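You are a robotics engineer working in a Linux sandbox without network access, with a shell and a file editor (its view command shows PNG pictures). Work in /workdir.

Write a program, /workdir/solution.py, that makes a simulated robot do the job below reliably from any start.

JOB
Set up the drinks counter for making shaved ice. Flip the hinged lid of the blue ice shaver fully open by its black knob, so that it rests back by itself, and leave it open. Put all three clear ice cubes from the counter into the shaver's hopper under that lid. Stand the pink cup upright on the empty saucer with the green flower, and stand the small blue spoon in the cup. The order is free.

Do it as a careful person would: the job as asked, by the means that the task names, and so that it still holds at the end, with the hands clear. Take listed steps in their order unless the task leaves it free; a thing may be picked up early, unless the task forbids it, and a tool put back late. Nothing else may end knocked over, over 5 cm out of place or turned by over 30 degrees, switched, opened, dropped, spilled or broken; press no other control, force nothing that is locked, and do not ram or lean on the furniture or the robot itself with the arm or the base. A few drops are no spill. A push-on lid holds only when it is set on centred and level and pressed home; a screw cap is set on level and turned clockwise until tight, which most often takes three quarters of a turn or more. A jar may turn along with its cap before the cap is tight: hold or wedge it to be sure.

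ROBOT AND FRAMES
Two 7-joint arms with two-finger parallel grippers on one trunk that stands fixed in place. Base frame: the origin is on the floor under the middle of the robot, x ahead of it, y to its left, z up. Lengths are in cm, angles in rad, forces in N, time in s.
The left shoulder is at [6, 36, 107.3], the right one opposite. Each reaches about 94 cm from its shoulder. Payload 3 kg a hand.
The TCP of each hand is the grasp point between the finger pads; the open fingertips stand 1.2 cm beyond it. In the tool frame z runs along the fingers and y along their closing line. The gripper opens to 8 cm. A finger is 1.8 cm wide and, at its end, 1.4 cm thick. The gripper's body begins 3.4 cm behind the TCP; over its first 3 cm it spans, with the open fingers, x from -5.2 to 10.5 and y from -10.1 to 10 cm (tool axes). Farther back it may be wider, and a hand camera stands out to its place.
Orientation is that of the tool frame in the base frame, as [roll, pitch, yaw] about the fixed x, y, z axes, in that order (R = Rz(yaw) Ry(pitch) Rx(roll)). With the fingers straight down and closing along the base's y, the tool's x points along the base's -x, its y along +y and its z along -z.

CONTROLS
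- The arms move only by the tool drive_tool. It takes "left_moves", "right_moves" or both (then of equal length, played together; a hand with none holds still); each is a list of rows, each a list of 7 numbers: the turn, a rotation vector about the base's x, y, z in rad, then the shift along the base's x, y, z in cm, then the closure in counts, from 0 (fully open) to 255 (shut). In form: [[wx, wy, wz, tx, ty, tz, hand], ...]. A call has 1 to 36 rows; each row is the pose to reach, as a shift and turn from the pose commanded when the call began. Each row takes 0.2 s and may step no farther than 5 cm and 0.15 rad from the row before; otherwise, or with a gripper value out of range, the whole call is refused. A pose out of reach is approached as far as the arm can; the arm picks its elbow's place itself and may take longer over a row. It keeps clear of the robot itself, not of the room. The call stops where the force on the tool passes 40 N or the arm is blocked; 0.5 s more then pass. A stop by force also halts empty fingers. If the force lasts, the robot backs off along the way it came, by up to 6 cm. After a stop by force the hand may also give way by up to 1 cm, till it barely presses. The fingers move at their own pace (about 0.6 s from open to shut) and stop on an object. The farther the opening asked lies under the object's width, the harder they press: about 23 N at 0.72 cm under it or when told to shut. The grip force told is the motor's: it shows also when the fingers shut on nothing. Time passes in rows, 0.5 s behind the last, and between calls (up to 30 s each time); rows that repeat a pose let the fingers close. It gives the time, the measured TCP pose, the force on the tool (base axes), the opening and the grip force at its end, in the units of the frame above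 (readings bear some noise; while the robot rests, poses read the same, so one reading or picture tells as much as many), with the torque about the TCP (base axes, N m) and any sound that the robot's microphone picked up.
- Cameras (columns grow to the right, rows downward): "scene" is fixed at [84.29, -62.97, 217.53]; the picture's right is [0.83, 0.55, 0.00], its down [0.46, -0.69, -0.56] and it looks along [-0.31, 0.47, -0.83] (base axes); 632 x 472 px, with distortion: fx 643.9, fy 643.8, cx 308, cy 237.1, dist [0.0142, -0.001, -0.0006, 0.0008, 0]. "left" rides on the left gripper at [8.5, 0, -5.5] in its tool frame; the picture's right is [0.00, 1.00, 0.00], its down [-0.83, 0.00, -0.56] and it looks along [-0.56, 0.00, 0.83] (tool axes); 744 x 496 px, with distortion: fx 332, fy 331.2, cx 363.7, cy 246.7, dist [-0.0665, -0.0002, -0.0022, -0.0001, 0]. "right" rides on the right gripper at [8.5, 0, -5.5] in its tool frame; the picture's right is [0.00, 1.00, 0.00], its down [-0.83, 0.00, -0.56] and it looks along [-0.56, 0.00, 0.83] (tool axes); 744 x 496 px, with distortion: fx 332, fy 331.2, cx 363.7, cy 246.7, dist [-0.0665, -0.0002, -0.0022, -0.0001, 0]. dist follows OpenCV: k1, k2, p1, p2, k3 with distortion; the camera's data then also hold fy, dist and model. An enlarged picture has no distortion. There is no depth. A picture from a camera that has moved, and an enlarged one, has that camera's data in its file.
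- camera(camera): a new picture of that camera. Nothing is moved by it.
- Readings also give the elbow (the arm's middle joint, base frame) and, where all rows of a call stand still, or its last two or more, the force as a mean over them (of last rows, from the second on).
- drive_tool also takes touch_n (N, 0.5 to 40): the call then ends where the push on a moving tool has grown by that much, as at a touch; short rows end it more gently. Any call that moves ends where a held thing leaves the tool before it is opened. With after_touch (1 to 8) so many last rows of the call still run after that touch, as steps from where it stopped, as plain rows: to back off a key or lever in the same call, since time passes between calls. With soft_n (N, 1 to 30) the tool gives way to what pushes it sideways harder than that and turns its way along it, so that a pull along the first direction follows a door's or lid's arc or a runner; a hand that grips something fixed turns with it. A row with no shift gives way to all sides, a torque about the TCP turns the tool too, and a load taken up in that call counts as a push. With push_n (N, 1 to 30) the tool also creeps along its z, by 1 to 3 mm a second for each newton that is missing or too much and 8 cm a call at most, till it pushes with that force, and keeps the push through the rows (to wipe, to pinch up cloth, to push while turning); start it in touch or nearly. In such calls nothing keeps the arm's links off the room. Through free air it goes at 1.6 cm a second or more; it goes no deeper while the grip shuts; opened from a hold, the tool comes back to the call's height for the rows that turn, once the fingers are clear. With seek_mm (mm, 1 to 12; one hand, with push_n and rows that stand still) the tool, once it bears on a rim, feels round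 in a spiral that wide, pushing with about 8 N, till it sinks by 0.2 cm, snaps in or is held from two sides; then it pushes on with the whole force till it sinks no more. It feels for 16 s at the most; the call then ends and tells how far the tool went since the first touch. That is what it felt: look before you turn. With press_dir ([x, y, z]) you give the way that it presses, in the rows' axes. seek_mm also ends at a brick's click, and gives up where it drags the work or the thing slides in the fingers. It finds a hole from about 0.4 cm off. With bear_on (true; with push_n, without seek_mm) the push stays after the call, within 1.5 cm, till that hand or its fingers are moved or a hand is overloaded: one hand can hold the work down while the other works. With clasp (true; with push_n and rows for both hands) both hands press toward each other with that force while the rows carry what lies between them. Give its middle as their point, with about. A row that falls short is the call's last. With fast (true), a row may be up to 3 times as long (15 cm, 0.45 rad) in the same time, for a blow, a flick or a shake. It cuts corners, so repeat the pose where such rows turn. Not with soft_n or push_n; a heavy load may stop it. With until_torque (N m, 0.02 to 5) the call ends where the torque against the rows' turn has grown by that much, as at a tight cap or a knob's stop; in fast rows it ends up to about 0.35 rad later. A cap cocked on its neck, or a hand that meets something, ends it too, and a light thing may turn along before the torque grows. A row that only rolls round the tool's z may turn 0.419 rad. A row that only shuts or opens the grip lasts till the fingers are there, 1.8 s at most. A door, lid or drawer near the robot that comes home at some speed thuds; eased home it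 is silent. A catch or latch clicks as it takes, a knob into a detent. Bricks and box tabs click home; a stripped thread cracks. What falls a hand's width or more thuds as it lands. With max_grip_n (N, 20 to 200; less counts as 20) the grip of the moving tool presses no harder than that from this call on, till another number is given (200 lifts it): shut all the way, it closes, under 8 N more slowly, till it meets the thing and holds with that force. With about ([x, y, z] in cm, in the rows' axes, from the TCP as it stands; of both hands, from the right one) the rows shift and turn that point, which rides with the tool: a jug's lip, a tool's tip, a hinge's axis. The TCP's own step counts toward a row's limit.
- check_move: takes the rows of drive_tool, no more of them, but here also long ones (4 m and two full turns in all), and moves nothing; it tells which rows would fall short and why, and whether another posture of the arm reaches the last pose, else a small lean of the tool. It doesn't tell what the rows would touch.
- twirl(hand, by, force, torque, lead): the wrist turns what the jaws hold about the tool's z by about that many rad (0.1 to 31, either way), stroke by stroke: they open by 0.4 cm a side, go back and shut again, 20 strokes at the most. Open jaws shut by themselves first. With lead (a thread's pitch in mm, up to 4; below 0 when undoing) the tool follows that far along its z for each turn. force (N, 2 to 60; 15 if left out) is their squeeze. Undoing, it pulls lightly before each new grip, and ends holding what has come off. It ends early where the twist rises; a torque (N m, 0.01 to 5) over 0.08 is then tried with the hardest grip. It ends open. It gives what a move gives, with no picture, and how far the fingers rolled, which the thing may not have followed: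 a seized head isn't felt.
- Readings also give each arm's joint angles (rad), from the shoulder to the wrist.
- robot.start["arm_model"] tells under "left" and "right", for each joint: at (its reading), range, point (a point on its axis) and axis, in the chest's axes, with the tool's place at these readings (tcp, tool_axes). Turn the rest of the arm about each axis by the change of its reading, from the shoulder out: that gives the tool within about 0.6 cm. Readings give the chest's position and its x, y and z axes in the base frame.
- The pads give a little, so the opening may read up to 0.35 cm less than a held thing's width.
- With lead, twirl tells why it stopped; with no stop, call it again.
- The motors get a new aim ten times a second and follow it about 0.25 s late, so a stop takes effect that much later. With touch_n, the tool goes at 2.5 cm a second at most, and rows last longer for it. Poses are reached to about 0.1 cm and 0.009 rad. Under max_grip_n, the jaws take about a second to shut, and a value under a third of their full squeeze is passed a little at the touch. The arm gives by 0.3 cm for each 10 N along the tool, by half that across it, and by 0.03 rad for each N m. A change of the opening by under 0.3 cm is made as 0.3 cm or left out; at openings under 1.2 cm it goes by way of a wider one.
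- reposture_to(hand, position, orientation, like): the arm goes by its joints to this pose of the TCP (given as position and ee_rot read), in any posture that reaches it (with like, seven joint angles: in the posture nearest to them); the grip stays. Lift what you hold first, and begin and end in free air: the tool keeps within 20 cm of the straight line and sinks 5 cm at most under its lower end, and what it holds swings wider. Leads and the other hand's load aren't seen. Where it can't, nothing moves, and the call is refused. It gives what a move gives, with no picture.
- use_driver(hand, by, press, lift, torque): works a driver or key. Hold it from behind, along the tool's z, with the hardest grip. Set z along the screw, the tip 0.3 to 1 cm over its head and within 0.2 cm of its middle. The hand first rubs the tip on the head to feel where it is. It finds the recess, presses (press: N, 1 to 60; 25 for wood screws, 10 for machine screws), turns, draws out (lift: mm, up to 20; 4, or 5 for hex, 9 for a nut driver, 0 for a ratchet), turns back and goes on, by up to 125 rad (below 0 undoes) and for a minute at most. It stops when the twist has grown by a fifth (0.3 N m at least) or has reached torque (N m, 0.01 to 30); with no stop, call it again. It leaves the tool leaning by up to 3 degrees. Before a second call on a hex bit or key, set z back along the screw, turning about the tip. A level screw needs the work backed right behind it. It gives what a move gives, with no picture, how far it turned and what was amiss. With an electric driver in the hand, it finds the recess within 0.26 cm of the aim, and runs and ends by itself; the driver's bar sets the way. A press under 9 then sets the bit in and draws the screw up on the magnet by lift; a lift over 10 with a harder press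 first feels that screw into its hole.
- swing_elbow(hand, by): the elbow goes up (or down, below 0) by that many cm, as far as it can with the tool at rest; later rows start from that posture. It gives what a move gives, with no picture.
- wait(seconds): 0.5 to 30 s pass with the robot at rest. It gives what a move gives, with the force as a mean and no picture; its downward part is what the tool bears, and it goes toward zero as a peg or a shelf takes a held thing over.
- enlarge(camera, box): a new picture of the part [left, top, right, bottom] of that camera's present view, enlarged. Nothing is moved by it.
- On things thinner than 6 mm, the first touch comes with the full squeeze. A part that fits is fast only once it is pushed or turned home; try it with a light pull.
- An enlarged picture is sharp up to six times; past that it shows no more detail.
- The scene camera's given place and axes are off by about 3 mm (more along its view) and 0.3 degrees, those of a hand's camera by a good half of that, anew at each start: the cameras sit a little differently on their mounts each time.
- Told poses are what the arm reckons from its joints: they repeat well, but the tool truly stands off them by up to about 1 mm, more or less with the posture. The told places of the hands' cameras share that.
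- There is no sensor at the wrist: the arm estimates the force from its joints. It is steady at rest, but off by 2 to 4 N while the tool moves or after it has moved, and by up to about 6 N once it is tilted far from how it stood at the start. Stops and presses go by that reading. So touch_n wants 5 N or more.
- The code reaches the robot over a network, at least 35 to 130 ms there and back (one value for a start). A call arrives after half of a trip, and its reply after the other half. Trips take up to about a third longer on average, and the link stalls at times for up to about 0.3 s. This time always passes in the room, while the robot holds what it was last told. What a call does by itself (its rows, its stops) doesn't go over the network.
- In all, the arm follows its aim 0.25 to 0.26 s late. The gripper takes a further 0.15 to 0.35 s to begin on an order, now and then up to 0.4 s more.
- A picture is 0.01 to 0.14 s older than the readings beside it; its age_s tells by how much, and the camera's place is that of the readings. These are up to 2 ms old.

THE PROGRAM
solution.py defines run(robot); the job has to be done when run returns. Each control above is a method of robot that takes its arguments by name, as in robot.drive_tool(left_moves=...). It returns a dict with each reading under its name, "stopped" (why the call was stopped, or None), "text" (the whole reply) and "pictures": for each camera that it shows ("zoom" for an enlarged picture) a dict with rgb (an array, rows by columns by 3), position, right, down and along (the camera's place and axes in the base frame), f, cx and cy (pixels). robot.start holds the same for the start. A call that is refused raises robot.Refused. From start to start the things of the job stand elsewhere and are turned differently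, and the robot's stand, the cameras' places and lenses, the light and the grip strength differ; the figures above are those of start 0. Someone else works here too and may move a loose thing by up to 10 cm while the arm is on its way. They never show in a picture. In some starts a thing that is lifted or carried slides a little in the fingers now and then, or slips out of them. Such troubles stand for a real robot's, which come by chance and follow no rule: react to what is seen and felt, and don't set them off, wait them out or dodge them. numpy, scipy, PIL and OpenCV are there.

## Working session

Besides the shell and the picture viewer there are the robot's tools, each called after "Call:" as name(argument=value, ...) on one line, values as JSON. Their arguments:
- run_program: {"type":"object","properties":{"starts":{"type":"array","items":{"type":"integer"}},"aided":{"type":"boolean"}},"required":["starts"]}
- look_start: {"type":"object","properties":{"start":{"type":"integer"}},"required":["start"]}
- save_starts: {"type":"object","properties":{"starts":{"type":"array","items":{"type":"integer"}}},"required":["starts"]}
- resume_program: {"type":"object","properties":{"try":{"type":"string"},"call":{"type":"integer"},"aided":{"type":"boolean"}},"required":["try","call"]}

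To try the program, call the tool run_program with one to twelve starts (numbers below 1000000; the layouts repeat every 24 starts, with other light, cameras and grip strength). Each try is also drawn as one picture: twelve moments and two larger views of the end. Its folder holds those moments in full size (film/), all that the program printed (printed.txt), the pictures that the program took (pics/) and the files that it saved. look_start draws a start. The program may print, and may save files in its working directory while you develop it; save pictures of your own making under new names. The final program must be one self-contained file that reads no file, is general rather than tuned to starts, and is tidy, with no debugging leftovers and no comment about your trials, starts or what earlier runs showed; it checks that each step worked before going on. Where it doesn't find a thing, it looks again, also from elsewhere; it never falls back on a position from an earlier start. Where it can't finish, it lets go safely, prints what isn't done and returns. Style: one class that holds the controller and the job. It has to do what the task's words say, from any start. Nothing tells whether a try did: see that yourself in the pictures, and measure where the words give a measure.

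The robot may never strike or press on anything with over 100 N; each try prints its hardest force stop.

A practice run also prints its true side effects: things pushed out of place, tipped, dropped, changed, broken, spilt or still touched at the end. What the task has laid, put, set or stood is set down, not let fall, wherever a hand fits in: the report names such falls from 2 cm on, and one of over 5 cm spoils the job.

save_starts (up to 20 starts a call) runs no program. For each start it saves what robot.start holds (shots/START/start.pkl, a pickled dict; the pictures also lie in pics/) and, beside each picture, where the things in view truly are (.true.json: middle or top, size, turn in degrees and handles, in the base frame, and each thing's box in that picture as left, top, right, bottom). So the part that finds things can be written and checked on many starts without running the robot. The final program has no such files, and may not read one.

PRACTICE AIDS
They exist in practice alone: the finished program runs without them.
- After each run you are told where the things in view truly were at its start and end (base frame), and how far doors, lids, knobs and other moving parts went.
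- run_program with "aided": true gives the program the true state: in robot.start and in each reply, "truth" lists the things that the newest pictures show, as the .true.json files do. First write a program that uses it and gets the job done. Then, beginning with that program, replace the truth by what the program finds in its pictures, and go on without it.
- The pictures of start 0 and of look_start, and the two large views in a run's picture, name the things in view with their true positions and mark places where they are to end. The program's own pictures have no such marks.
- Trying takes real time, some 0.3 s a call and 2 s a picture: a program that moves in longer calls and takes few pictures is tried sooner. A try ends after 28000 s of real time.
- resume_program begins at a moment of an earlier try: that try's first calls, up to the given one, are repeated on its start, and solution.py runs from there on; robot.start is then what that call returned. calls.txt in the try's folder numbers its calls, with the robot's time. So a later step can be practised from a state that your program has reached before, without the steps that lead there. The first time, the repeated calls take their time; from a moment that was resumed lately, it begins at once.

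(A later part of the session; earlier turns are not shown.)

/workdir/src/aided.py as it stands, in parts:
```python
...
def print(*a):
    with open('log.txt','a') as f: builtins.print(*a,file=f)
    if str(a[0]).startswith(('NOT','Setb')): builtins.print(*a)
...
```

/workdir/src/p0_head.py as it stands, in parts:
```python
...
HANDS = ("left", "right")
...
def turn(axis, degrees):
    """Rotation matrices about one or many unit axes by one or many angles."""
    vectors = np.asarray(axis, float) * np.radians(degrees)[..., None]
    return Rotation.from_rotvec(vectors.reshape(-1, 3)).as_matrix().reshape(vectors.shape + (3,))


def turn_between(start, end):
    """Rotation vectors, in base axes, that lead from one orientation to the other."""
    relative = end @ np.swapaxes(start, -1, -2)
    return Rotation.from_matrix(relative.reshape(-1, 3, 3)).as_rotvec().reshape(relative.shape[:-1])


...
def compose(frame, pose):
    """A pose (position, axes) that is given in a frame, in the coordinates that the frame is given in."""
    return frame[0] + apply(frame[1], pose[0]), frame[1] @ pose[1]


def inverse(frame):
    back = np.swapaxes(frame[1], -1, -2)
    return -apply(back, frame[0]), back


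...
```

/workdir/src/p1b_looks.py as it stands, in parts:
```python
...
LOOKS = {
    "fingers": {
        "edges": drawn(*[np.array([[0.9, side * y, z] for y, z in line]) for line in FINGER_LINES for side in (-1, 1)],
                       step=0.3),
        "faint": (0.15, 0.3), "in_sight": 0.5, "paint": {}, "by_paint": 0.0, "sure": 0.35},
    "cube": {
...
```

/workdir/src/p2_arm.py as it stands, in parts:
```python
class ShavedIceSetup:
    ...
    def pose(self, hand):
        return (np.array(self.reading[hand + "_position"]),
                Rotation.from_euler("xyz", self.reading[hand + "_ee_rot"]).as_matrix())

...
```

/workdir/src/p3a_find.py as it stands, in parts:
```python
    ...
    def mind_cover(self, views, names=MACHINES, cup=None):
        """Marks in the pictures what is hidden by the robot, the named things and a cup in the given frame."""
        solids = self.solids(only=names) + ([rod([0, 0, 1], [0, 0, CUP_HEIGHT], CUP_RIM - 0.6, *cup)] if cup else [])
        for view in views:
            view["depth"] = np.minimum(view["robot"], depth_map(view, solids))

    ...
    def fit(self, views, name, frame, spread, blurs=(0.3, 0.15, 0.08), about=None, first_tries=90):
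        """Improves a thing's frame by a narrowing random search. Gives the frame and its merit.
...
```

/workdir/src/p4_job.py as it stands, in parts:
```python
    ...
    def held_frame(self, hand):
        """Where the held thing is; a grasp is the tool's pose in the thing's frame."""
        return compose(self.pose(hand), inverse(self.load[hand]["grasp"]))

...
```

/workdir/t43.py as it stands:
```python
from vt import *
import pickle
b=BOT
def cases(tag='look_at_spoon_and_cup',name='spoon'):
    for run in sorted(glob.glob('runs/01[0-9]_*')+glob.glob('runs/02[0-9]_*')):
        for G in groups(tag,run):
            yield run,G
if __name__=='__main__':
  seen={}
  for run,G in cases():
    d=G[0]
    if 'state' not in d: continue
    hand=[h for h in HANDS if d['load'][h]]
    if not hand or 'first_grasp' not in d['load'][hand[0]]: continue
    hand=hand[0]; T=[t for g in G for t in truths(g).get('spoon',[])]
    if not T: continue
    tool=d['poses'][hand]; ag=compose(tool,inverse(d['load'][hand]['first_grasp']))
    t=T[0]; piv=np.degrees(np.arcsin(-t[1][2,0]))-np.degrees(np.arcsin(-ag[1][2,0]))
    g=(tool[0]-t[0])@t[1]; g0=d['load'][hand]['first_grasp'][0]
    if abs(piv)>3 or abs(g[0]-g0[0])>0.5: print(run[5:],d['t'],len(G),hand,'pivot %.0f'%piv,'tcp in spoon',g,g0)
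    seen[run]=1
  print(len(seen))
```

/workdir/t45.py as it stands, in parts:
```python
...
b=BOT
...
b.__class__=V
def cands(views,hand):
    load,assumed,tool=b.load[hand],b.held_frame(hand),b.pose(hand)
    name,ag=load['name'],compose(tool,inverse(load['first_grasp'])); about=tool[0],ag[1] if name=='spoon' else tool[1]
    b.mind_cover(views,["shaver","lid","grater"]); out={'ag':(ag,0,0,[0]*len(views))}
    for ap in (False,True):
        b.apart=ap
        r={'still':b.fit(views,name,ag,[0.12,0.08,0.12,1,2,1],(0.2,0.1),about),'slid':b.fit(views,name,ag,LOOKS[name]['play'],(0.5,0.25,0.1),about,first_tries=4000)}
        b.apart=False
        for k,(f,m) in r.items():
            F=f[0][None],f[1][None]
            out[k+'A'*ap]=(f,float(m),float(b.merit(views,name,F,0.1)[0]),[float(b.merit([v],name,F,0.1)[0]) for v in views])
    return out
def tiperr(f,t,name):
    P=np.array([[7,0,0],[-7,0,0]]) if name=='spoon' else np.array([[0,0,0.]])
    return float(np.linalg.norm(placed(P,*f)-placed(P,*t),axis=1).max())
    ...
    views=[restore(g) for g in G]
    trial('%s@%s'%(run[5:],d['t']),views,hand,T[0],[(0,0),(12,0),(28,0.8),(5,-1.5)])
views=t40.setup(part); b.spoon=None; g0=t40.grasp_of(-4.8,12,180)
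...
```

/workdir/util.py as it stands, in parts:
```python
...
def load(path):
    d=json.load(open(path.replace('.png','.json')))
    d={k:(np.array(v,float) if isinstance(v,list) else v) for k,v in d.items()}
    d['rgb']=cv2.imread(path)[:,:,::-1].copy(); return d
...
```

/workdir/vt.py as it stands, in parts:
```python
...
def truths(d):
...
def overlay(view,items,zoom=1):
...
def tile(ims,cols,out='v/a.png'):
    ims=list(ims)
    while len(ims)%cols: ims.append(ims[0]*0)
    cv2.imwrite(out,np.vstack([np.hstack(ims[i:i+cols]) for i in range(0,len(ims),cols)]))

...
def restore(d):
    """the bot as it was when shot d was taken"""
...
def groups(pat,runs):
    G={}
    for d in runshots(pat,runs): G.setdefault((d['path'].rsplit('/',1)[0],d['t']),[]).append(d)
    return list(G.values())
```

```bash
cd /workdir && cat > t46.py <<'EOF'
import pickle,numpy as np
R=pickle.load(open('t45_0.pkl','rb'))+pickle.load(open('t45_1.pkl','rb')); sure=0.48
def old(c):
    if c['slid'][1]>max(c['still'][1]+0.15,sure+0.1): return 'slid'
    return 'still' if c['still'][1]>sure else 'ag'
def apart(d):
    def f(c):
        if c['slidA'][1]>c['stillA'][1]+d and c['slidA'][2]>sure+0.1: return 'slidA'
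        return 'stillA' if c['stillA'][2]>sure else 'ag'
    return f
def agree(c):
    if c['slid'][1]>max(c['still'][1]+0.15,sure+0.1) and min(np.subtract(c['slid'][3],c['still'][3]))>-0.05: return 'slid'
    return 'still' if c['still'][1]>sure else 'ag'
rules={'old':old,'agree':agree,'apart.15':apart(.15),'apart.1':apart(.1),'apart.05':apart(.05),'apart.02':apart(.02)}
for key in sorted({(r[1],r[2],r[0][:3]=='154') for r in R}):
    S=[r for r in R if (r[1],r[2],r[0][:3]=='154')==key]; print(key,len(S))
    for n,f in rules.items():
        e=np.array([r[3][f(r[3])][0] for r in S]); print('   %-9s med %.2f >1.5: %d >3: %d >6: %d'%(n,np.median(e),(e>1.5).sum(),(e>3).sum(),(e>6).sum()))
f=rules['apart.05']
for r in R:
    c=r[3]
    if c[f(c)][0]>2.5: print(r[:3],f(c),{k:(round(v[0],1),round(v[1],2),round(v[2],2),np.round(v[3],2).tolist()) for k,v in c.items() if 'A' in k or k=='slid'})
EOF
python3 t46.py
```

```text
(0, 0, False) 77
   old       med 0.32 >1.5: 3 >3: 1 >6: 1
   agree     med 0.32 >1.5: 2 >3: 0 >6: 0
   apart.15  med 0.31 >1.5: 4 >3: 1 >6: 0
   apart.1   med 0.31 >1.5: 5 >3: 2 >6: 0
   apart.05  med 0.32 >1.5: 6 >3: 3 >6: 0
   apart.02  med 0.33 >1.5: 7 >3: 4 >6: 1
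(0, 0, True) 20
   old       med 0.12 >1.5: 1 >3: 0 >6: 0
   agree     med 0.12 >1.5: 1 >3: 0 >6: 0
   apart.15  med 0.14 >1.5: 0 >3: 0 >6: 0
   apart.1   med 0.14 >1.5: 0 >3: 0 >6: 0
   apart.05  med 0.13 >1.5: 0 >3: 0 >6: 0
   apart.02  med 0.11 >1.5: 0 >3: 0 >6: 0
(5, -1.5, False) 77
   old       med 1.42 >1.5: 36 >3: 8 >6: 2
   agree     med 1.42 >1.5: 36 >3: 7 >6: 1
   apart.15  med 1.33 >1.5: 28 >3: 7 >6: 1
   apart.1   med 1.29 >1.5: 27 >3: 8 >6: 2
   apart.05  med 1.01 >1.5: 23 >3: 8 >6: 2
   apart.02  med 0.44 >1.5: 21 >3: 9 >6: 2
(12, 0, False) 77
   old       med 0.60 >1.5: 29 >3: 16 >6: 2
   agree     med 0.60 >1.5: 29 >3: 16 >6: 0
   apart.15  med 0.43 >1.5: 21 >3: 12 >6: 1
   apart.1   med 0.43 >1.5: 19 >3: 11 >6: 1
   apart.05  med 0.43 >1.5: 19 >3: 12 >6: 2
   apart.02  med 0.43 >1.5: 19 >3: 12 >6: 2
(28, 0.8, False) 77
   old       med 3.70 >1.5: 43 >3: 41 >6: 14
   agree     med 3.70 >1.5: 43 >3: 41 >6: 11
   apart.15  med 0.45 >1.5: 27 >3: 25 >6: 10
   apart.1   med 0.45 >1.5: 27 >3: 25 >6: 11
   apart.05  med 0.45 >1.5: 27 >3: 25 >6: 11
   apart.02  med 0.45 >1.5: 27 >3: 25 >6: 11
('012_start65@242.3', 28, 0.8) ag {'slid': (2.3, 0.61, 0.61, [0.59, 0.0]), 'stillA': (5.6, 0.13, 0.24, [0.24, 0.02]), 'slidA': (5.0, 0.32, 0.35, [0.58, 0.05])}
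('013_start75@251.4', 12, 0) slidA {'slid': (10.8, 0.66, 0.66, [0.02, 0.67]), 'stillA': (2.3, 0.57, 0.61, [0.44, 0.7]), 'slidA': (8.6, 0.63, 0.68, [0.55, 0.72])}
('013_start75@251.4', 28, 0.8) slidA {'slid': (10.1, 0.67, 0.66, [0.06, 0.68]), 'stillA': (3.1, 0.49, 0.5, [0.36, 0.57]), 'slidA': (8.3, 0.6, 0.64, [0.49, 0.7])}
('013_start75@251.4', 5, -1.5) slidA {'slid': (11.2, 0.68, 0.68, [0.0, 0.68]), 'stillA': (1.2, 0.53, 0.54, [0.5, 0.55]), 'slidA': (8.6, 0.64, 0.7, [0.56, 0.72])}
('013_start77@267.2', 12, 0) ag {'slid': (7.0, 0.48, 0.49, [0.56, 0.13]), 'stillA': (2.7, 0.09, 0.17, [0.1, 0.09]), 'slidA': (4.9, 0.39, 0.41, [0.72, 0.06])}
('013_start77@267.2', 28, 0.8) ag {'slid': (6.9, 0.48, 0.5, [0.58, 0.11]), 'stillA': (5.3, 0.09, 0.12, [0.06, 0.11]), 'slidA': (4.9, 0.36, 0.4, [0.71, 0.05])}
('013_start77@267.2', 5, -1.5) ag {'slid': (7.9, 0.45, 0.46, [0.51, 0.09]), 'stillA': (1.6, 0.06, 0.12, [0.09, 0.04]), 'slidA': (5.7, 0.35, 0.43, [0.62, 0.08])}
('017_start88@252.7', 12, 0) ag {'slid': (1.4, 0.59, 0.59, [0.66, 0.47]), 'stillA': (0.6, 0.46, 0.48, [0.62, 0.3]), 'slidA': (1.9, 0.54, 0.55, [0.65, 0.43])}
('017_start88@252.7', 28, 0.8) ag {'slid': (1.3, 0.57, 0.57, [0.66, 0.44]), 'stillA': (5.0, 0.2, 0.19, [0.36, 0.04]), 'slidA': (1.3, 0.55, 0.57, [0.62, 0.47])}
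('017_start92@223.1', 12, 0) ag {'slid': (0.3, 0.47, 0.46, [0.16, 0.63]), 'stillA': (4.4, 0.13, 0.13, [0.09, 0.18]), 'slidA': (0.3, 0.4, 0.46, [0.16, 0.64])}
('017_start92@223.1', 28, 0.8) ag {'slid': (0.3, 0.46, 0.46, [0.16, 0.64]), 'stillA': (7.5, 0.08, 0.07, [0.11, 0.04]), 'slidA': (0.3, 0.39, 0.46, [0.15, 0.64])}
('017_start92@223.1', 5, -1.5) ag {'slid': (0.3, 0.46, 0.46, [0.15, 0.64]), 'stillA': (3.2, 0.1, 0.11, [0.07, 0.14]), 'slidA': (0.3, 0.4, 0.46, [0.16, 0.64])}
('020_start118@289.4', 12, 0) ag {'slid': (6.1, 0.65, 0.68, [0.72, 0.26]), 'stillA': (1.3, 0.13, 0.12, [0.18, 0.04]), 'slidA': (3.3, 0.49, 0.51, [0.36, 0.62])}
('020_start118@289.4', 28, 0.8) ag {'slid': (4.5, 0.51, 0.51, [0.5, 0.41]), 'stillA': (6.9, 0.05, 0.08, [0.1, -0.0]), 'slidA': (3.2, 0.51, 0.55, [0.41, 0.62])}
('021_start110@257.5', 12, 0) ag {'slid': (0.5, 0.33, 0.33, [0.09, 0.52]), 'stillA': (3.2, 0.12, 0.13, [0.08, 0.18]), 'slidA': (0.5, 0.31, 0.34, [0.07, 0.56])}
('021_start110@257.5', 28, 0.8) ag {'slid': (0.5, 0.37, 0.37, [0.05, 0.59]), 'stillA': (7.3, 0.06, 0.05, [0.07, 0.04]), 'slidA': (0.6, 0.31, 0.34, [0.08, 0.54])}
('021_start110@257.5', 5, -1.5) ag {'slid': (1.6, 0.43, 0.43, [0.06, 0.53]), 'stillA': (2.1, 0.24, 0.26, [0.07, 0.41]), 'slidA': (7.8, 0.31, 0.28, [0.63, 0.01])}
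('021_start123@222.7', 12, 0) slidA {'slid': (11.4, 0.68, 0.68, [0.04, 0.66]), 'stillA': (3.1, 0.49, 0.51, [0.42, 0.56]), 'slidA': (7.9, 0.65, 0.7, [0.59, 0.7])}
('021_start123@222.7', 28, 0.8) slidA {'slid': (11.8, 0.66, 0.66, [0.04, 0.64]), 'stillA': (5.0, 0.37, 0.39, [0.32, 0.42]), 'slidA': (6.1, 0.66, 0.74, [0.55, 0.76])}
('021_start123@222.7', 5, -1.5) slidA {'slid': (6.3, 0.75, 0.75, [0.53, 0.78]), 'stillA': (3.1, 0.48, 0.55, [0.31, 0.66]), 'slidA': (8.0, 0.65, 0.71, [0.57, 0.73])}
('021_start126@275.5', 12, 0) ag {'slid': (3.4, 0.38, 0.38, [0.66, 0.04]), 'stillA': (2.5, 0.1, 0.14, [0.07, 0.13]), 'slidA': (3.2, 0.36, 0.38, [0.68, 0.03])}
('021_start126@275.5', 28, 0.8) ag {'slid': (2.9, 0.37, 0.37, [0.59, 0.05]), 'stillA': (8.1, 0.05, 0.09, [0.06, 0.04]), 'slidA': (3.0, 0.36, 0.37, [0.68, 0.01])}
('021_start126@275.5', 5, -1.5) ag {'slid': (12.1, 0.33, 0.33, [0.7, 0.03]), 'stillA': (1.8, 0.15, 0.23, [0.06, 0.25]), 'slidA': (12.7, 0.33, 0.33, [0.7, 0.03])}
('021_start129@259.8', 0, 0) slidA {'slid': (14.6, 0.6, 0.58, [0.49, 0.0]), 'stillA': (0.6, 0.49, 0.78, [0.9, 0.09]), 'slidA': (4.1, 0.64, 0.69, [0.71, 0.58])}
('021_start129@259.8', 12, 0) slidA {'slid': (15.0, 0.61, 0.61, [0.5, 0.0]), 'stillA': (3.7, 0.4, 0.65, [0.73, 0.08]), 'slidA': (4.1, 0.65, 0.7, [0.72, 0.56])}
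('021_start129@259.8', 28, 0.8) slidA {'slid': (9.7, 0.62, 0.55, [0.51, -0.0]), 'stillA': (6.1, 0.41, 0.66, [0.76, 0.07]), 'slidA': (4.1, 0.64, 0.7, [0.72, 0.57])}
('021_start129@259.8', 5, -1.5) slidA {'slid': (11.9, 0.6, 0.6, [0.55, -0.0]), 'stillA': (2.1, 0.36, 0.61, [0.7, 0.02]), 'slidA': (4.2, 0.65, 0.7, [0.72, 0.58])}
('012_start62@240.7', 12, 0) ag {'slid': (4.1, 0.58, 0.57, [0.56, 0.0]), 'stillA': (1.7, 0.22, 0.48, [0.44, 0.0]), 'slidA': (11.6, 0.32, 0.34, [0.62, 0.06])}
('012_start62@240.7', 28, 0.8) ag {'slid': (4.9, 0.57, 0.57, [0.56, 0.0]), 'stillA': (6.6, 0.1, 0.23, [0.19, 0.0]), 'slidA': (4.1, 0.28, 0.57, [0.56, 0.0])}
('012_start68@206.8', 12, 0) ag {'slid': (0.5, 0.43, 0.43, [0.2, 0.59]), 'stillA': (3.5, 0.18, 0.19, [0.19, 0.17]), 'slidA': (0.6, 0.41, 0.45, [0.22, 0.61])}
('012_start68@206.8', 28, 0.8) ag {'slid': (0.7, 0.44, 0.45, [0.22, 0.6]), 'stillA': (5.4, 0.08, 0.08, [0.11, 0.04]), 'slidA': (0.6, 0.39, 0.41, [0.18, 0.58])}
('012_start70@319.9', 28, 0.8) ag {'slid': (0.3, 0.51, 0.51, [0.2, 0.82]), 'stillA': (5.2, 0.07, 0.07, [0.08, 0.05]), 'slidA': (1.0, 0.5, 0.51, [0.19, 0.82])}
('013_start72@231.0', 28, 0.8) ag {'slid': (0.2, 0.52, 0.53, [0.39, 0.56]), 'stillA': (7.3, 0.1, 0.11, [0.14, 0.06]), 'slidA': (0.3, 0.48, 0.53, [0.4, 0.56])}
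('013_start76@222.1', 12, 0) ag {'slid': (3.5, 0.48, 0.49, [0.42, 0.52]), 'stillA': (0.7, 0.34, 0.34, [0.26, 0.41]), 'slidA': (2.7, 0.53, 0.54, [0.44, 0.61])}
('013_start76@222.1', 28, 0.8) ag {'slid': (0.6, 0.57, 0.57, [0.45, 0.62]), 'stillA': (6.8, 0.08, 0.12, [0.16, -0.0]), 'slidA': (2.7, 0.51, 0.52, [0.41, 0.61])}
('013_start81@243.2', 0, 0) slidA {'slid': (8.5, 0.61, 0.61, [0.51, -0.0]), 'stillA': (0.6, 0.48, 0.78, [0.87, 0.08]), 'slidA': (3.9, 0.63, 0.7, [0.74, 0.51])}
('013_start81@243.2', 12, 0) slidA {'slid': (14.7, 0.6, 0.54, [0.47, -0.0]), 'stillA': (0.7, 0.47, 0.76, [0.87, 0.06]), 'slidA': (3.4, 0.62, 0.68, [0.69, 0.55])}
('013_start81@243.2', 28, 0.8) slidA {'slid': (14.1, 0.58, 0.58, [0.49, -0.0]), 'stillA': (5.7, 0.41, 0.66, [0.75, 0.07]), 'slidA': (3.4, 0.62, 0.66, [0.7, 0.47])}
('013_start81@243.2', 5, -1.5) slidA {'slid': (0.6, 0.73, 0.74, [0.86, 0.02]), 'stillA': (2.4, 0.35, 0.58, [0.65, 0.06]), 'slidA': (3.3, 0.63, 0.69, [0.7, 0.55])}
('017_start86@289.6', 12, 0) ag {'slid': (0.7, 0.39, 0.37, [0.2, 0.48]), 'stillA': (2.3, 0.16, 0.16, [0.12, 0.18]), 'slidA': (0.4, 0.36, 0.39, [0.18, 0.55])}
('017_start86@289.6', 28, 0.8) ag {'slid': (0.2, 0.42, 0.42, [0.22, 0.54]), 'stillA': (5.0, 0.07, 0.06, [0.1, 0.04]), 'slidA': (4.4, 0.34, 0.35, [0.69, 0.04])}
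('017_start88@250.9', 28, 0.8) ag {'slid': (1.1, 0.58, 0.57, [0.62, 0.45]), 'stillA': (4.5, 0.25, 0.24, [0.41, 0.08]), 'slidA': (1.4, 0.55, 0.57, [0.63, 0.46])}
('017_start89@250.6', 12, 0) ag {'slid': (8.1, 0.33, 0.33, [0.58, 0.04]), 'stillA': (2.8, 0.08, 0.15, [0.1, 0.05]), 'slidA': (4.6, 0.32, 0.36, [0.63, 0.0])}
('017_start89@250.6', 28, 0.8) ag {'slid': (7.7, 0.32, 0.31, [0.57, 0.02]), 'stillA': (6.5, 0.04, 0.07, [0.03, 0.05]), 'slidA': (4.5, 0.32, 0.37, [0.63, 0.0])}
('020_start113@270.8', 0, 0) slidA {'slid': (2.2, 0.53, 0.53, [0.53, 0.0]), 'stillA': (0.5, 0.22, 0.44, [0.42, 0.0]), 'slidA': (5.5, 0.3, 0.59, [0.62, 0.0])}
('020_start113@270.8', 12, 0) ag {'slid': (5.2, 0.57, 0.58, [0.56, 0.0]), 'stillA': (2.6, 0.12, 0.26, [0.24, -0.0]), 'slidA': (7.0, 0.3, 0.31, [0.52, 0.07])}
('020_start113@270.8', 28, 0.8) ag {'slid': (0.7, 0.52, 0.52, [0.52, -0.0]), 'stillA': (7.1, 0.11, 0.19, [0.17, -0.0]), 'slidA': (5.3, 0.29, 0.29, [0.62, 0.0])}
('020_start113@270.8', 5, -1.5) ag {'slid': (2.1, 0.53, 0.53, [0.53, 0.0]), 'stillA': (1.5, 0.22, 0.45, [0.43, 0.0]), 'slidA': (6.8, 0.3, 0.32, [0.53, 0.06])}
('020_start115@233.6', 28, 0.8) stillA {'slid': (7.2, 0.62, 0.53, [0.53, 0.07]), 'stillA': (4.6, 0.38, 0.56, [0.66, 0.09]), 'slidA': (1.0, 0.57, 0.56, [0.72, 0.42])}
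('021_start120@232.0', 28, 0.8) ag {'slid': (0.4, 0.54, 0.55, [0.36, 0.63]), 'stillA': (5.4, 0.11, 0.1, [0.18, 0.04]), 'slidA': (0.5, 0.49, 0.54, [0.35, 0.63])}
('021_start124@216.3', 12, 0) ag {'slid': (0.8, 0.52, 0.53, [0.19, 0.77]), 'stillA': (3.4, 0.09, 0.09, [0.12, 0.06]), 'slidA': (0.8, 0.46, 0.52, [0.19, 0.76])}
('021_start124@216.3', 28, 0.8) ag {'slid': (9.3, 0.48, 0.41, [0.49, 0.12]), 'stillA': (6.1, 0.07, 0.06, [0.08, 0.05]), 'slidA': (3.9, 0.37, 0.43, [0.72, 0.14])}
('021_start124@216.3', 5, -1.5) ag {'slid': (10.9, 0.47, 0.48, [0.43, 0.27]), 'stillA': (1.8, 0.32, 0.35, [0.16, 0.47]), 'slidA': (0.9, 0.46, 0.52, [0.21, 0.74])}
('021_start125@265.1', 28, 0.8) ag {'slid': (4.9, 0.53, 0.54, [0.54, -0.0]), 'stillA': (5.2, 0.14, 0.2, [0.16, 0.11]), 'slidA': (0.7, 0.33, 0.53, [0.48, 0.17])}
('024_start149@251.6', 28, 0.8) ag {'slid': (1.5, 0.56, 0.56, [0.55, 0.01]), 'stillA': (5.3, 0.17, 0.28, [0.24, 0.11]), 'slidA': (4.9, 0.35, 0.39, [0.6, 0.09])}
```

```bash
cd /workdir && cat > t47.py <<'EOF'
from t43 import *
D=[]
for run,G in cases():
    d=G[0]
    if 'state' not in d: continue
    hand=[h for h in HANDS if d['load'][h]]
    if not hand: continue
    hand=hand[0]; T=[t for g in G for t in truths(g).get('spoon',[])]
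    if not T: continue
    tool=d['poses'][hand]; t=T[0]; g=(tool[0]-t[0])@t[1]
    D.append((g[0],d['widths'][hand],d['load'][hand].get('first_grasp',d['load'][hand]['grasp'])[0][0],g[1],run[5:]))
D.sort()
print(' | '.join('%.2f %.2f (%.1f)'%x[:3] for x in D))
EOF
python3 t47.py; grep -h "width spoon" runs/0[01]*/log.txt runs/02*/log.txt | awk '{print $3}' | sort | uniq -c | tr '\n' ' '; grep -c "width spoon" runs/*/log.txt | grep -vE ":[01]$"; for f in $(grep -c "width spoon" runs/*/log.txt | grep -vE ":[01]$" | cut -d: -f1); do echo $f; grep -E "width spoon|look_at_spoon|etback" $f | cut -c1-170; done | head -60
```

```text
-5.76 0.90 (-5.5) | -5.58 0.90 (-5.5) | -5.44 0.90 (-5.3) | -5.42 0.90 (-5.3) | -5.40 0.90 (-5.3) | -5.38 0.90 (-5.3) | -5.37 0.91 (-5.3) | -5.36 0.90 (-5.3) | -5.33 0.92 (-5.0) | -5.32 0.91 (-5.3) | -5.31 0.92 (-5.0) | -5.31 0.94 (-5.0) | -5.30 0.92 (-5.3) | -5.30 0.92 (-5.3) | -5.27 0.90 (-5.3) | -5.26 0.95 (-5.0) | -5.25 0.88 (-5.3) | -5.19 0.90 (-5.3) | -5.19 0.93 (-5.3) | -5.16 0.90 (-5.3) | -5.16 0.91 (-5.0) | -5.15 0.89 (-5.0) | -5.14 0.88 (-5.0) | -5.14 0.89 (-5.0) | -5.13 0.90 (-5.0) | -5.13 0.89 (-5.0) | -5.13 0.88 (-5.0) | -5.12 0.93 (-5.0) | -5.12 0.90 (-5.0) | -5.11 0.90 (-5.3) | -5.10 0.90 (-5.0) | -5.10 0.90 (-5.3) | -5.09 0.89 (-5.0) | -5.09 0.92 (-5.0) | -5.08 0.88 (-5.0) | -5.08 0.89 (-5.0) | -5.08 0.90 (-5.0) | -5.08 0.90 (-5.0) | -5.07 0.92 (-5.0) | -5.07 0.88 (-5.0) | -5.07 0.91 (-5.0) | -5.06 0.88 (-5.0) | -5.05 0.90 (-5.3) | -5.05 0.86 (-5.3) | -5.05 0.90 (-5.0) | -5.04 0.90 (-5.0) | -5.03 0.92 (-5.0) | -5.02 0.89 (-5.0) | -5.00 0.90 (-5.0) | -4.99 0.89 (-5.3) | -4.98 0.89 (-5.0) | -4.98 0.84 (-5.3) | -4.94 0.89 (-5.0) | -4.92 0.88 (-5.0) | -4.91 0.88 (-5.3) | -4.91 0.90 (-5.0) | -4.90 0.88 (-5.0) | -4.89 0.88 (-5.3) | -4.87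 0.90 (-5.0) | -4.85 0.89 (-5.0) | -4.81 0.88 (-5.0) | -4.77 0.90 (-5.0) | -4.75 0.86 (-5.3) | -4.75 0.88 (-5.0) | -4.74 0.90 (-5.0) | -4.68 0.86 (-5.3) | -4.24 0.80 (-4.2) | -4.13 0.84 (-4.0) | -4.08 0.82 (-4.0) | -4.07 0.83 (-4.0) | -4.04 0.84 (-3.7) | -4.01 0.84 (-4.0) | -3.94 0.81 (-4.0) | -3.89 0.84 (-3.7) | -3.89 0.81 (-3.7) | -3.85 0.81 (-5.1) | -3.85 0.82 (-3.7) | -3.84 0.82 (-3.7) | -3.84 0.81 (-3.7) | -3.84 0.80 (-3.7) | -3.83 0.80 (-3.7) | -3.83 0.80 (-3.7) | -3.82 0.80 (-3.7) | -3.77 0.81 (-3.7) | -3.76 0.84 (-3.7) | -3.76 0.84 (-3.7) | -3.75 0.83 (-3.7) | -3.70 0.82 (-3.7) | -3.67 0.83 (-3.7) | -3.63 0.80 (-3.7) | -3.62 0.82 (-3.9) | -3.36 0.81 (-5.3) | -3.33 0.81 (-11.2) | -3.32 0.81 (-3.6) | -3.21 0.78 (-3.7) | -3.21 0.78 (-3.7)
      2 0.0       1 0.74       1 0.75       2 0.76       1 0.78      18 0.8      15 0.81       8 0.82      11 0.83      13 0.84       2 0.85       1 0.86       1 0.87       9 0.88       9 0.89      24 0.9       5 0.91      10 0.92       2 0.93       1 0.94       2 0.95 runs/010_start28/log.txt:2
runs/010_start32/log.txt:2
runs/010_start38/log.txt:2
runs/010_start41/log.txt:2
runs/011_start48/log.txt:3
runs/011_start49/log.txt:2
runs/011_start50/log.txt:3
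runs/011_start51/log.txt:3
runs/011_start52/log.txt:2
runs/011_start53/log.txt:4
runs/011_start54/log.txt:3
runs/011_start55/log.txt:8
runs/011_start56/log.txt:3
runs/011_start57/log.txt:3
runs/011_start58/log.txt:2
runs/011_start59/log.txt:2
runs/012_start62/log.txt:2
runs/012_start65/log.txt:2
runs/013_start74/log.txt:3
runs/013_start77/log.txt:2
runs/013_start78/log.txt:2
runs/013_start80/log.txt:2
runs/013_start81/log.txt:2
runs/017_start86/log.txt:2
runs/017_start89/log.txt:2
runs/020_start113/log.txt:2
runs/020_start115/log.txt:2
runs/021_start110/log.txt:2
runs/021_start125/log.txt:2
runs/021_start126/log.txt:2
runs/021_start128/log.txt:2
runs/021_start129/log.txt:2
runs/024_start149/log.txt:2
runs/024_start152/log.txt:2
runs/010_start28/log.txt
Setback: the right arm was held up (stopped (right hand): the held thing left the tool; the commanded pose is now the measured one).
   width spoon 0.0 182.7
Setback: the spoon slipped out of the fingers.
   width spoon 0.91 196.6
runs/010_start32/log.txt
   width spoon 0.76 202.2
   width spoon 0.84 227.1
runs/010_start38/log.txt
Setback: the right hand was held up (stopped in row 1 (right hand): the force on the tool changed by as much as was asked; the commanded pose now lies on the row's line, 
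   width spoon 0.8 224.4
   width spoon 0.9 247.5
runs/010_start41/log.txt
Setback: the fingers did not close on the spoon.
   width spoon 0.8 211.7
   width spoon 0.9 241.0
runs/011_start48/log.txt
Setback: the cube is not where it was seen.
   width spoon 0.8 244.0
  look_at_spoon_and_cup t=248 cpu=0.6 | cup e[0.0,-0.1,0.0] m[0.68,0.68] | spoon e[0.1,0.1,-0.0] m[0.79,0.78]
   width spoon 0.8 252.3
   width spoon 0.8 254.7
Setback: no clear way was found for the spoon.
Setback while freeing the left hand: no clear way was found for the spoon.
Setback: no clear motion was found.
Setback while freeing the left hand: no clear way was found for the spoon.
Setback: no clear motion was found.
Setback while freeing the left hand: no clear way was found for the spoon.
Setback: no clear motion was found.
Setback while freeing the left hand: no clear way was found for the spoon.
Setback: no clear motion was found.
Setback while freeing the left hand: no clear way was found for the spoon.
Setback: no clear motion was found.
Setback while freeing the left hand: no clear way was found for the spoon.
Setback: no clear motion was found.
Setback while freeing the left hand: no clear way was found for the spoon.
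Setback: no clear motion was found.
Setback while freeing the left hand: no clear way was found for the spoon.
Setback: no clear motion was found.
Setback while freeing the left hand: no clear way was found for the spoon.
Setback: no clear way was found for the spoon.
Setback while freeing the left hand: no clear way was found for the spoon.
runs/011_start49/log.txt
Setback: no free way for the left arm.
   width spoon 0.8 260.7
  look_at_spoon_and_cup t=264 cpu=0.7 | cup e[-0.1,-0.1,0.0] m[0.18,0.16] | spoon e[0.0,0.1,0.0] m[0.89,0.88]
   width spoon 0.8 268.4
runs/011_start50/log.txt
   width spoon 0.8 214.2
  look_at_spoon_and_cup t=219 cpu=1.5 | cup e[-0.1,0.6,0.0] m[0.71,0.71] | saucer e[-0.1,0.5,0.0] m[0.41,0.41] | spoon e[0.1,0.1,0.2] m[0.6,0.59]
   width spoon 0.8 222.6
  look_at_spoon_and_cup t=223 cpu=1.2 | cup e[-0.1,0.6,0.0] m[0.67,0.59] | spoon e[0.1,0.0,0.1] m[0.74,0.55]
   width spoon 0.8 227.7
runs/011_start51/log.txt
   width spoon 0.81 220.7
  look_at_spoon_and_cup t=224 cpu=0.7 | cup e[0.2,0.0,0.0] m[0.67,0.67] | spoon e[0.1,-0.0,0.2] m[0.72,0.72]
   width spoon 0.81 228.6
   width spoon 0.81 230.8
  look_at_spoon_and_cup t=234 cpu=0.7 | cup e[0.2,0.1,0.0] m[0.64,0.64] | spoon e[1.6,6.4,0.5] m[0.61,0.59]
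Setback: no clear way was found for the spoon.
```

```bash
cd /workdir && python3 - <<'EOF'
s=open('t45.py').read()
a=s.index('def cands'); e=s.index('def tiperr')
new='''def cands(views,hand):
    load,assumed,tool=b.load[hand],b.held_frame(hand),b.pose(hand)
    name,ag=load['name'],compose(tool,inverse(load['first_grasp'])); about=tool[0],ag[1] if name=='spoon' else tool[1]
    b.mind_cover(views,["shaver","lid","grater"]); out={'ag':(ag,0,0,0)}
    def put(k,r):
        f,m=r; piv=float(np.degrees(turn_between(ag[1],f[1])@about[1][:,1])); sl=float((compose(inverse(f),tool)[0]-load['first_grasp'][0])[0])
        out[k]=(f,float(m),piv,sl)
    put('still',b.fit(views,name,ag,[0.12,0.08,0.12,1,2,1],(0.2,0.1),about))
    put('slid',b.fit(views,name,ag,LOOKS[name]['play'],(0.5,0.25,0.1),about,first_tries=4000))
    for a in range(0,55,6):
        R=turn(about[1][:,1],float(a)); st=(tool[0]+R@(ag[0]-tool[0]),R@ag[1])
        put('m%d'%a,b.fit(views,name,st,[0.3,0.08,0.12,1,2.5,1],(0.2,0.1),about))
    return out
'''
s=s[:a]+new+s[e:]
s=s.replace("[(0,0),(12,0),(28,0.8),(5,-1.5)]","[(0,0),(12,0),(28,0.5),(5,-0.7),(0,1.5)]").replace("t45_%d","t48_%d")
open('t48.py','w').write(s)
EOF
export OMP_NUM_THREADS=1 OPENBLAS_NUM_THREADS=1; time (python3 t48.py 0 & python3 t48.py 1; wait)
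cat > t49.py <<'EOF'
import pickle,numpy as np
R=pickle.load(open('t48_0.pkl','rb'))+pickle.load(open('t48_1.pkl','rb')); sure=0.48
def old(c):
    if c['slid'][1]>max(c['still'][1]+0.15,sure+0.1): return 'slid'
    return 'still' if c['still'][1]>sure else 'ag'
def multi(prior,floor,step=0.0):
    def f(c):
        k=max([k for k in c if k[0]=='m'],key=lambda k:c[k][1]-prior*int(k[1:])-step*(k!='m0'))
        return k if c[k][1]>floor else 'ag'
    return f
rules={'old':old,**{'p%.3f f%.2f s%.2f'%(p,fl,s):multi(p,fl,s) for p,fl,s in ((0,.48,0),(0,.3,0),(.002,.3,0),(.004,.3,0),(.002,.24,0),(.002,.3,.05))}}
if __name__=='__main__':
  for key in sorted({(r[1],r[2],r[0][:3]=='154') for r in R}):
    S=[r for r in R if (r[1],r[2],r[0][:3]=='154')==key]; print(key,len(S))
    for n,f in rules.items():
        e=np.array([r[3][f(r[3])][0] for r in S]); print('   %-20s med %.2f >1.5: %d >3: %d >6: %d'%(n,np.median(e),(e>1.5).sum(),(e>3).sum(),(e>6).sum()))
EOF
python3 t49.py
```

```text
(0, 0, False) 77
   old                  med 0.32 >1.5: 3 >3: 0 >6: 0
   p0.000 f0.48 s0.00   med 0.31 >1.5: 7 >3: 3 >6: 0
   p0.000 f0.30 s0.00   med 0.32 >1.5: 8 >3: 5 >6: 0
   p0.002 f0.30 s0.00   med 0.32 >1.5: 6 >3: 4 >6: 0
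   p0.004 f0.30 s0.00   med 0.32 >1.5: 7 >3: 4 >6: 0
   p0.002 f0.24 s0.00   med 0.32 >1.5: 6 >3: 4 >6: 0
   p0.002 f0.30 s0.05   med 0.32 >1.5: 5 >3: 3 >6: 0
(0, 0, True) 20
   old                  med 0.12 >1.5: 6 >3: 4 >6: 4
   p0.000 f0.48 s0.00   med 0.07 >1.5: 0 >3: 0 >6: 0
   p0.000 f0.30 s0.00   med 0.07 >1.5: 0 >3: 0 >6: 0
   p0.002 f0.30 s0.00   med 0.09 >1.5: 0 >3: 0 >6: 0
   p0.004 f0.30 s0.00   med 0.09 >1.5: 0 >3: 0 >6: 0
   p0.002 f0.24 s0.00   med 0.09 >1.5: 0 >3: 0 >6: 0
   p0.002 f0.30 s0.05   med 0.09 >1.5: 0 >3: 0 >6: 0
(0, 1.5, False) 77
   old                  med 1.17 >1.5: 15 >3: 2 >6: 1
   p0.000 f0.48 s0.00   med 0.41 >1.5: 11 >3: 2 >6: 0
   p0.000 f0.30 s0.00   med 0.38 >1.5: 10 >3: 4 >6: 0
   p0.002 f0.30 s0.00   med 0.37 >1.5: 9 >3: 4 >6: 0
   p0.004 f0.30 s0.00   med 0.37 >1.5: 8 >3: 3 >6: 0
   p0.002 f0.24 s0.00   med 0.37 >1.5: 9 >3: 4 >6: 0
   p0.002 f0.30 s0.05   med 0.39 >1.5: 7 >3: 3 >6: 0
(5, -0.7, False) 77
   old                  med 0.57 >1.5: 10 >3: 0 >6: 0
   p0.000 f0.48 s0.00   med 0.39 >1.5: 12 >3: 5 >6: 0
   p0.000 f0.30 s0.00   med 0.37 >1.5: 9 >3: 7 >6: 0
   p0.002 f0.30 s0.00   med 0.37 >1.5: 7 >3: 5 >6: 0
   p0.004 f0.30 s0.00   med 0.36 >1.5: 6 >3: 4 >6: 0
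   p0.002 f0.24 s0.00   med 0.37 >1.5: 7 >3: 5 >6: 0
   p0.002 f0.30 s0.05   med 0.36 >1.5: 6 >3: 4 >6: 0
(12, 0, False) 77
   old                  med 0.58 >1.5: 31 >3: 16 >6: 0
   p0.000 f0.48 s0.00   med 0.35 >1.5: 16 >3: 12 >6: 1
   p0.000 f0.30 s0.00   med 0.34 >1.5: 12 >3: 9 >6: 1
   p0.002 f0.30 s0.00   med 0.35 >1.5: 10 >3: 7 >6: 0
   p0.004 f0.30 s0.00   med 0.35 >1.5: 9 >3: 6 >6: 0
   p0.002 f0.24 s0.00   med 0.35 >1.5: 10 >3: 7 >6: 0
   p0.002 f0.30 s0.05   med 0.36 >1.5: 10 >3: 6 >6: 0
(28, 0.5, False) 77
   old                  med 3.54 >1.5: 43 >3: 39 >6: 18
   p0.000 f0.48 s0.00   med 0.37 >1.5: 15 >3: 12 >6: 5
   p0.000 f0.30 s0.00   med 0.35 >1.5: 11 >3: 7 >6: 0
   p0.002 f0.30 s0.00   med 0.36 >1.5: 10 >3: 5 >6: 0
   p0.004 f0.30 s0.00   med 0.38 >1.5: 11 >3: 6 >6: 0
   p0.002 f0.24 s0.00   med 0.36 >1.5: 10 >3: 5 >6: 0
   p0.002 f0.30 s0.05   med 0.36 >1.5: 11 >3: 6 >6: 0
real	1m35.804s
user	2m57.222s
sys	0m5.922s
```

```bash
cd /workdir && cat > t50.py <<'EOF'
from t49 import *
f=multi(.003,.3,0)
for r in R:
    c=r[3]
    if r[1:3] in((0,0),(12,0)) and c[f(c)][0]>1.5: print(r[:3],f(c),' '.join('%s:e%.1f m%.2f p%.0f s%.1f|'%((k,)+c[k]) for k in c if k in('still','m0','m6','m12',f(c))))
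EOF
python3 t50.py
```

```text
('012_start67@243.2', 12, 0) m0 still:e3.9 m0.66 p-5 s0.3| m0:e4.0 m0.67 p-5 s0.3| m6:e0.1 m0.62 p12 s0.1| m12:e0.1 m0.62 p11 s0.2|
('013_start75@251.4', 0, 0) m18 still:e0.3 m0.66 p-1 s0.0| m0:e0.3 m0.66 p-1 s0.0| m6:e1.1 m0.66 p5 s0.2| m12:e1.9 m0.65 p8 s0.2| m18:e5.7 m0.73 p27 s-0.2|
('013_start77@267.2', 0, 0) m18 still:e0.1 m0.23 p2 s0.4| m0:e0.6 m0.23 p3 s0.8| m6:e0.6 m0.23 p2 s0.8| m12:e1.8 m0.19 p10 s0.5| m18:e4.4 m0.40 p21 s0.6|
('013_start77@267.2', 12, 0) m30 still:e2.7 m0.17 p3 s0.3| m0:e2.0 m0.21 p5 s0.3| m6:e0.2 m0.24 p14 s0.4| m12:e0.2 m0.24 p14 s0.5| m30:e4.5 m0.40 p33 s0.7|
('017_start94@220.4', 0, 0) m18 still:e0.5 m0.48 p9 s-0.3| m0:e3.7 m0.64 p-2 s-0.7| m6:e0.2 m0.50 p10 s-0.3| m12:e0.3 m0.50 p10 s-0.3| m18:e1.5 m0.79 p17 s-0.4|
('017_start94@220.4', 12, 0) m24 still:e3.7 m0.58 p8 s-0.6| m0:e4.7 m0.70 p5 s-1.1| m6:e3.5 m0.59 p10 s-0.8| m12:e3.4 m0.64 p10 s-0.7| m24:e1.6 m0.81 p29 s-0.4|
('021_start123@222.7', 0, 0) m24 still:e1.3 m0.66 p5 s-0.2| m0:e0.4 m0.65 p-1 s-0.4| m6:e1.1 m0.66 p5 s-0.2| m12:e1.2 m0.65 p5 s-0.3| m24:e5.6 m0.75 p26 s-0.6|
('021_start123@222.7', 12, 0) m30 still:e3.1 m0.52 p-3 s-0.3| m0:e3.2 m0.52 p-3 s-0.4| m6:e0.4 m0.64 p12 s-0.4| m12:e1.2 m0.66 p17 s-0.2| m30:e5.7 m0.75 p38 s-0.6|
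('012_start70@319.9', 0, 0) m18 still:e0.2 m0.53 p-0 s0.3| m0:e0.2 m0.53 p-0 s0.3| m6:e0.3 m0.51 p-0 s0.3| m12:e3.3 m0.48 p14 s1.0| m18:e2.7 m0.61 p11 s0.4|
('012_start70@319.9', 12, 0) m24 still:e1.1 m0.49 p8 s0.0| m0:e1.0 m0.50 p8 s0.1| m6:e0.2 m0.53 p12 s0.3| m12:e0.2 m0.52 p12 s0.3| m24:e3.3 m0.68 p25 s0.6|
('017_start86@289.6', 12, 0) m6 still:e2.2 m0.17 p3 s0.0| m0:e2.4 m0.20 p3 s-0.1| m6:e1.8 m0.48 p10 s0.3| m12:e0.3 m0.43 p12 s-0.3|
('017_start89@250.6', 0, 0) m18 still:e0.5 m0.23 p0 s-0.0| m0:e0.5 m0.23 p0 s0.1| m6:e0.5 m0.23 p0 s-0.0| m12:e0.5 m0.22 p1 s0.3| m18:e4.6 m0.37 p21 s0.1|
('017_start89@250.6', 12, 0) m30 still:e2.8 m0.17 p3 s0.2| m0:e1.4 m0.20 p9 s0.1| m6:e1.3 m0.19 p9 s0.1| m12:e0.5 m0.23 p12 s0.1| m30:e4.6 m0.37 p33 s0.9|
('017_start91@211.2', 12, 0) m0 still:e3.8 m0.68 p-3 s0.1| m0:e3.6 m0.68 p-2 s0.2| m6:e0.3 m0.68 p12 s0.0| m12:e0.3 m0.68 p12 s0.0|
('017_start94@222.4', 12, 0) m24 still:e3.1 m0.47 p8 s-0.2| m0:e3.0 m0.58 p13 s-1.2| m6:e2.7 m0.54 p13 s-1.0| m12:e0.3 m0.48 p22 s-0.3| m24:e1.5 m0.79 p28 s0.0|
```

```bash
cd /workdir && cat > t51.py <<'EOF'
from t43 import *
want={'013_start75':251.4,'013_start77':267.2,'021_start123':222.7,'012_start70':319.9}
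ims=[]
for run,t in want.items():
    G=[G for G in groups('look_at_spoon_and_cup','runs/'+run) if abs(G[0]['t']-t)<0.06][0]
    views=[restore(g) for g in G]; hand=[h for h in HANDS if b.load[h]][0]; b.mind_cover(views,["shaver","lid","grater"])
    tool=b.pose(hand); ag=compose(tool,inverse(b.load[hand]['first_grasp'])); R=turn(ag[1][:,1],22.); st=(tool[0]+R@(ag[0]-tool[0]),R@ag[1])
    f=b.fit(views,'spoon',st,[0.3,0.08,0.12,1,2.5,1],(0.2,0.1),(tool[0],ag[1]))[0]
    for v in views:
        im=overlay(v,[('spoon',ag,(0,255,0)),('spoon',f,(0,0,255))]); m=(v['depth']<900).astype(np.uint8)
        im[cv2.morphologyEx(m,cv2.MORPH_GRADIENT,np.ones((2,2)))>0]=(0,255,255); ims.append(cv2.resize(im,(660,440)))
tile(ims,2)
EOF
rm -f v/a.png; python3 t51.py
```

```text
(no output)
```

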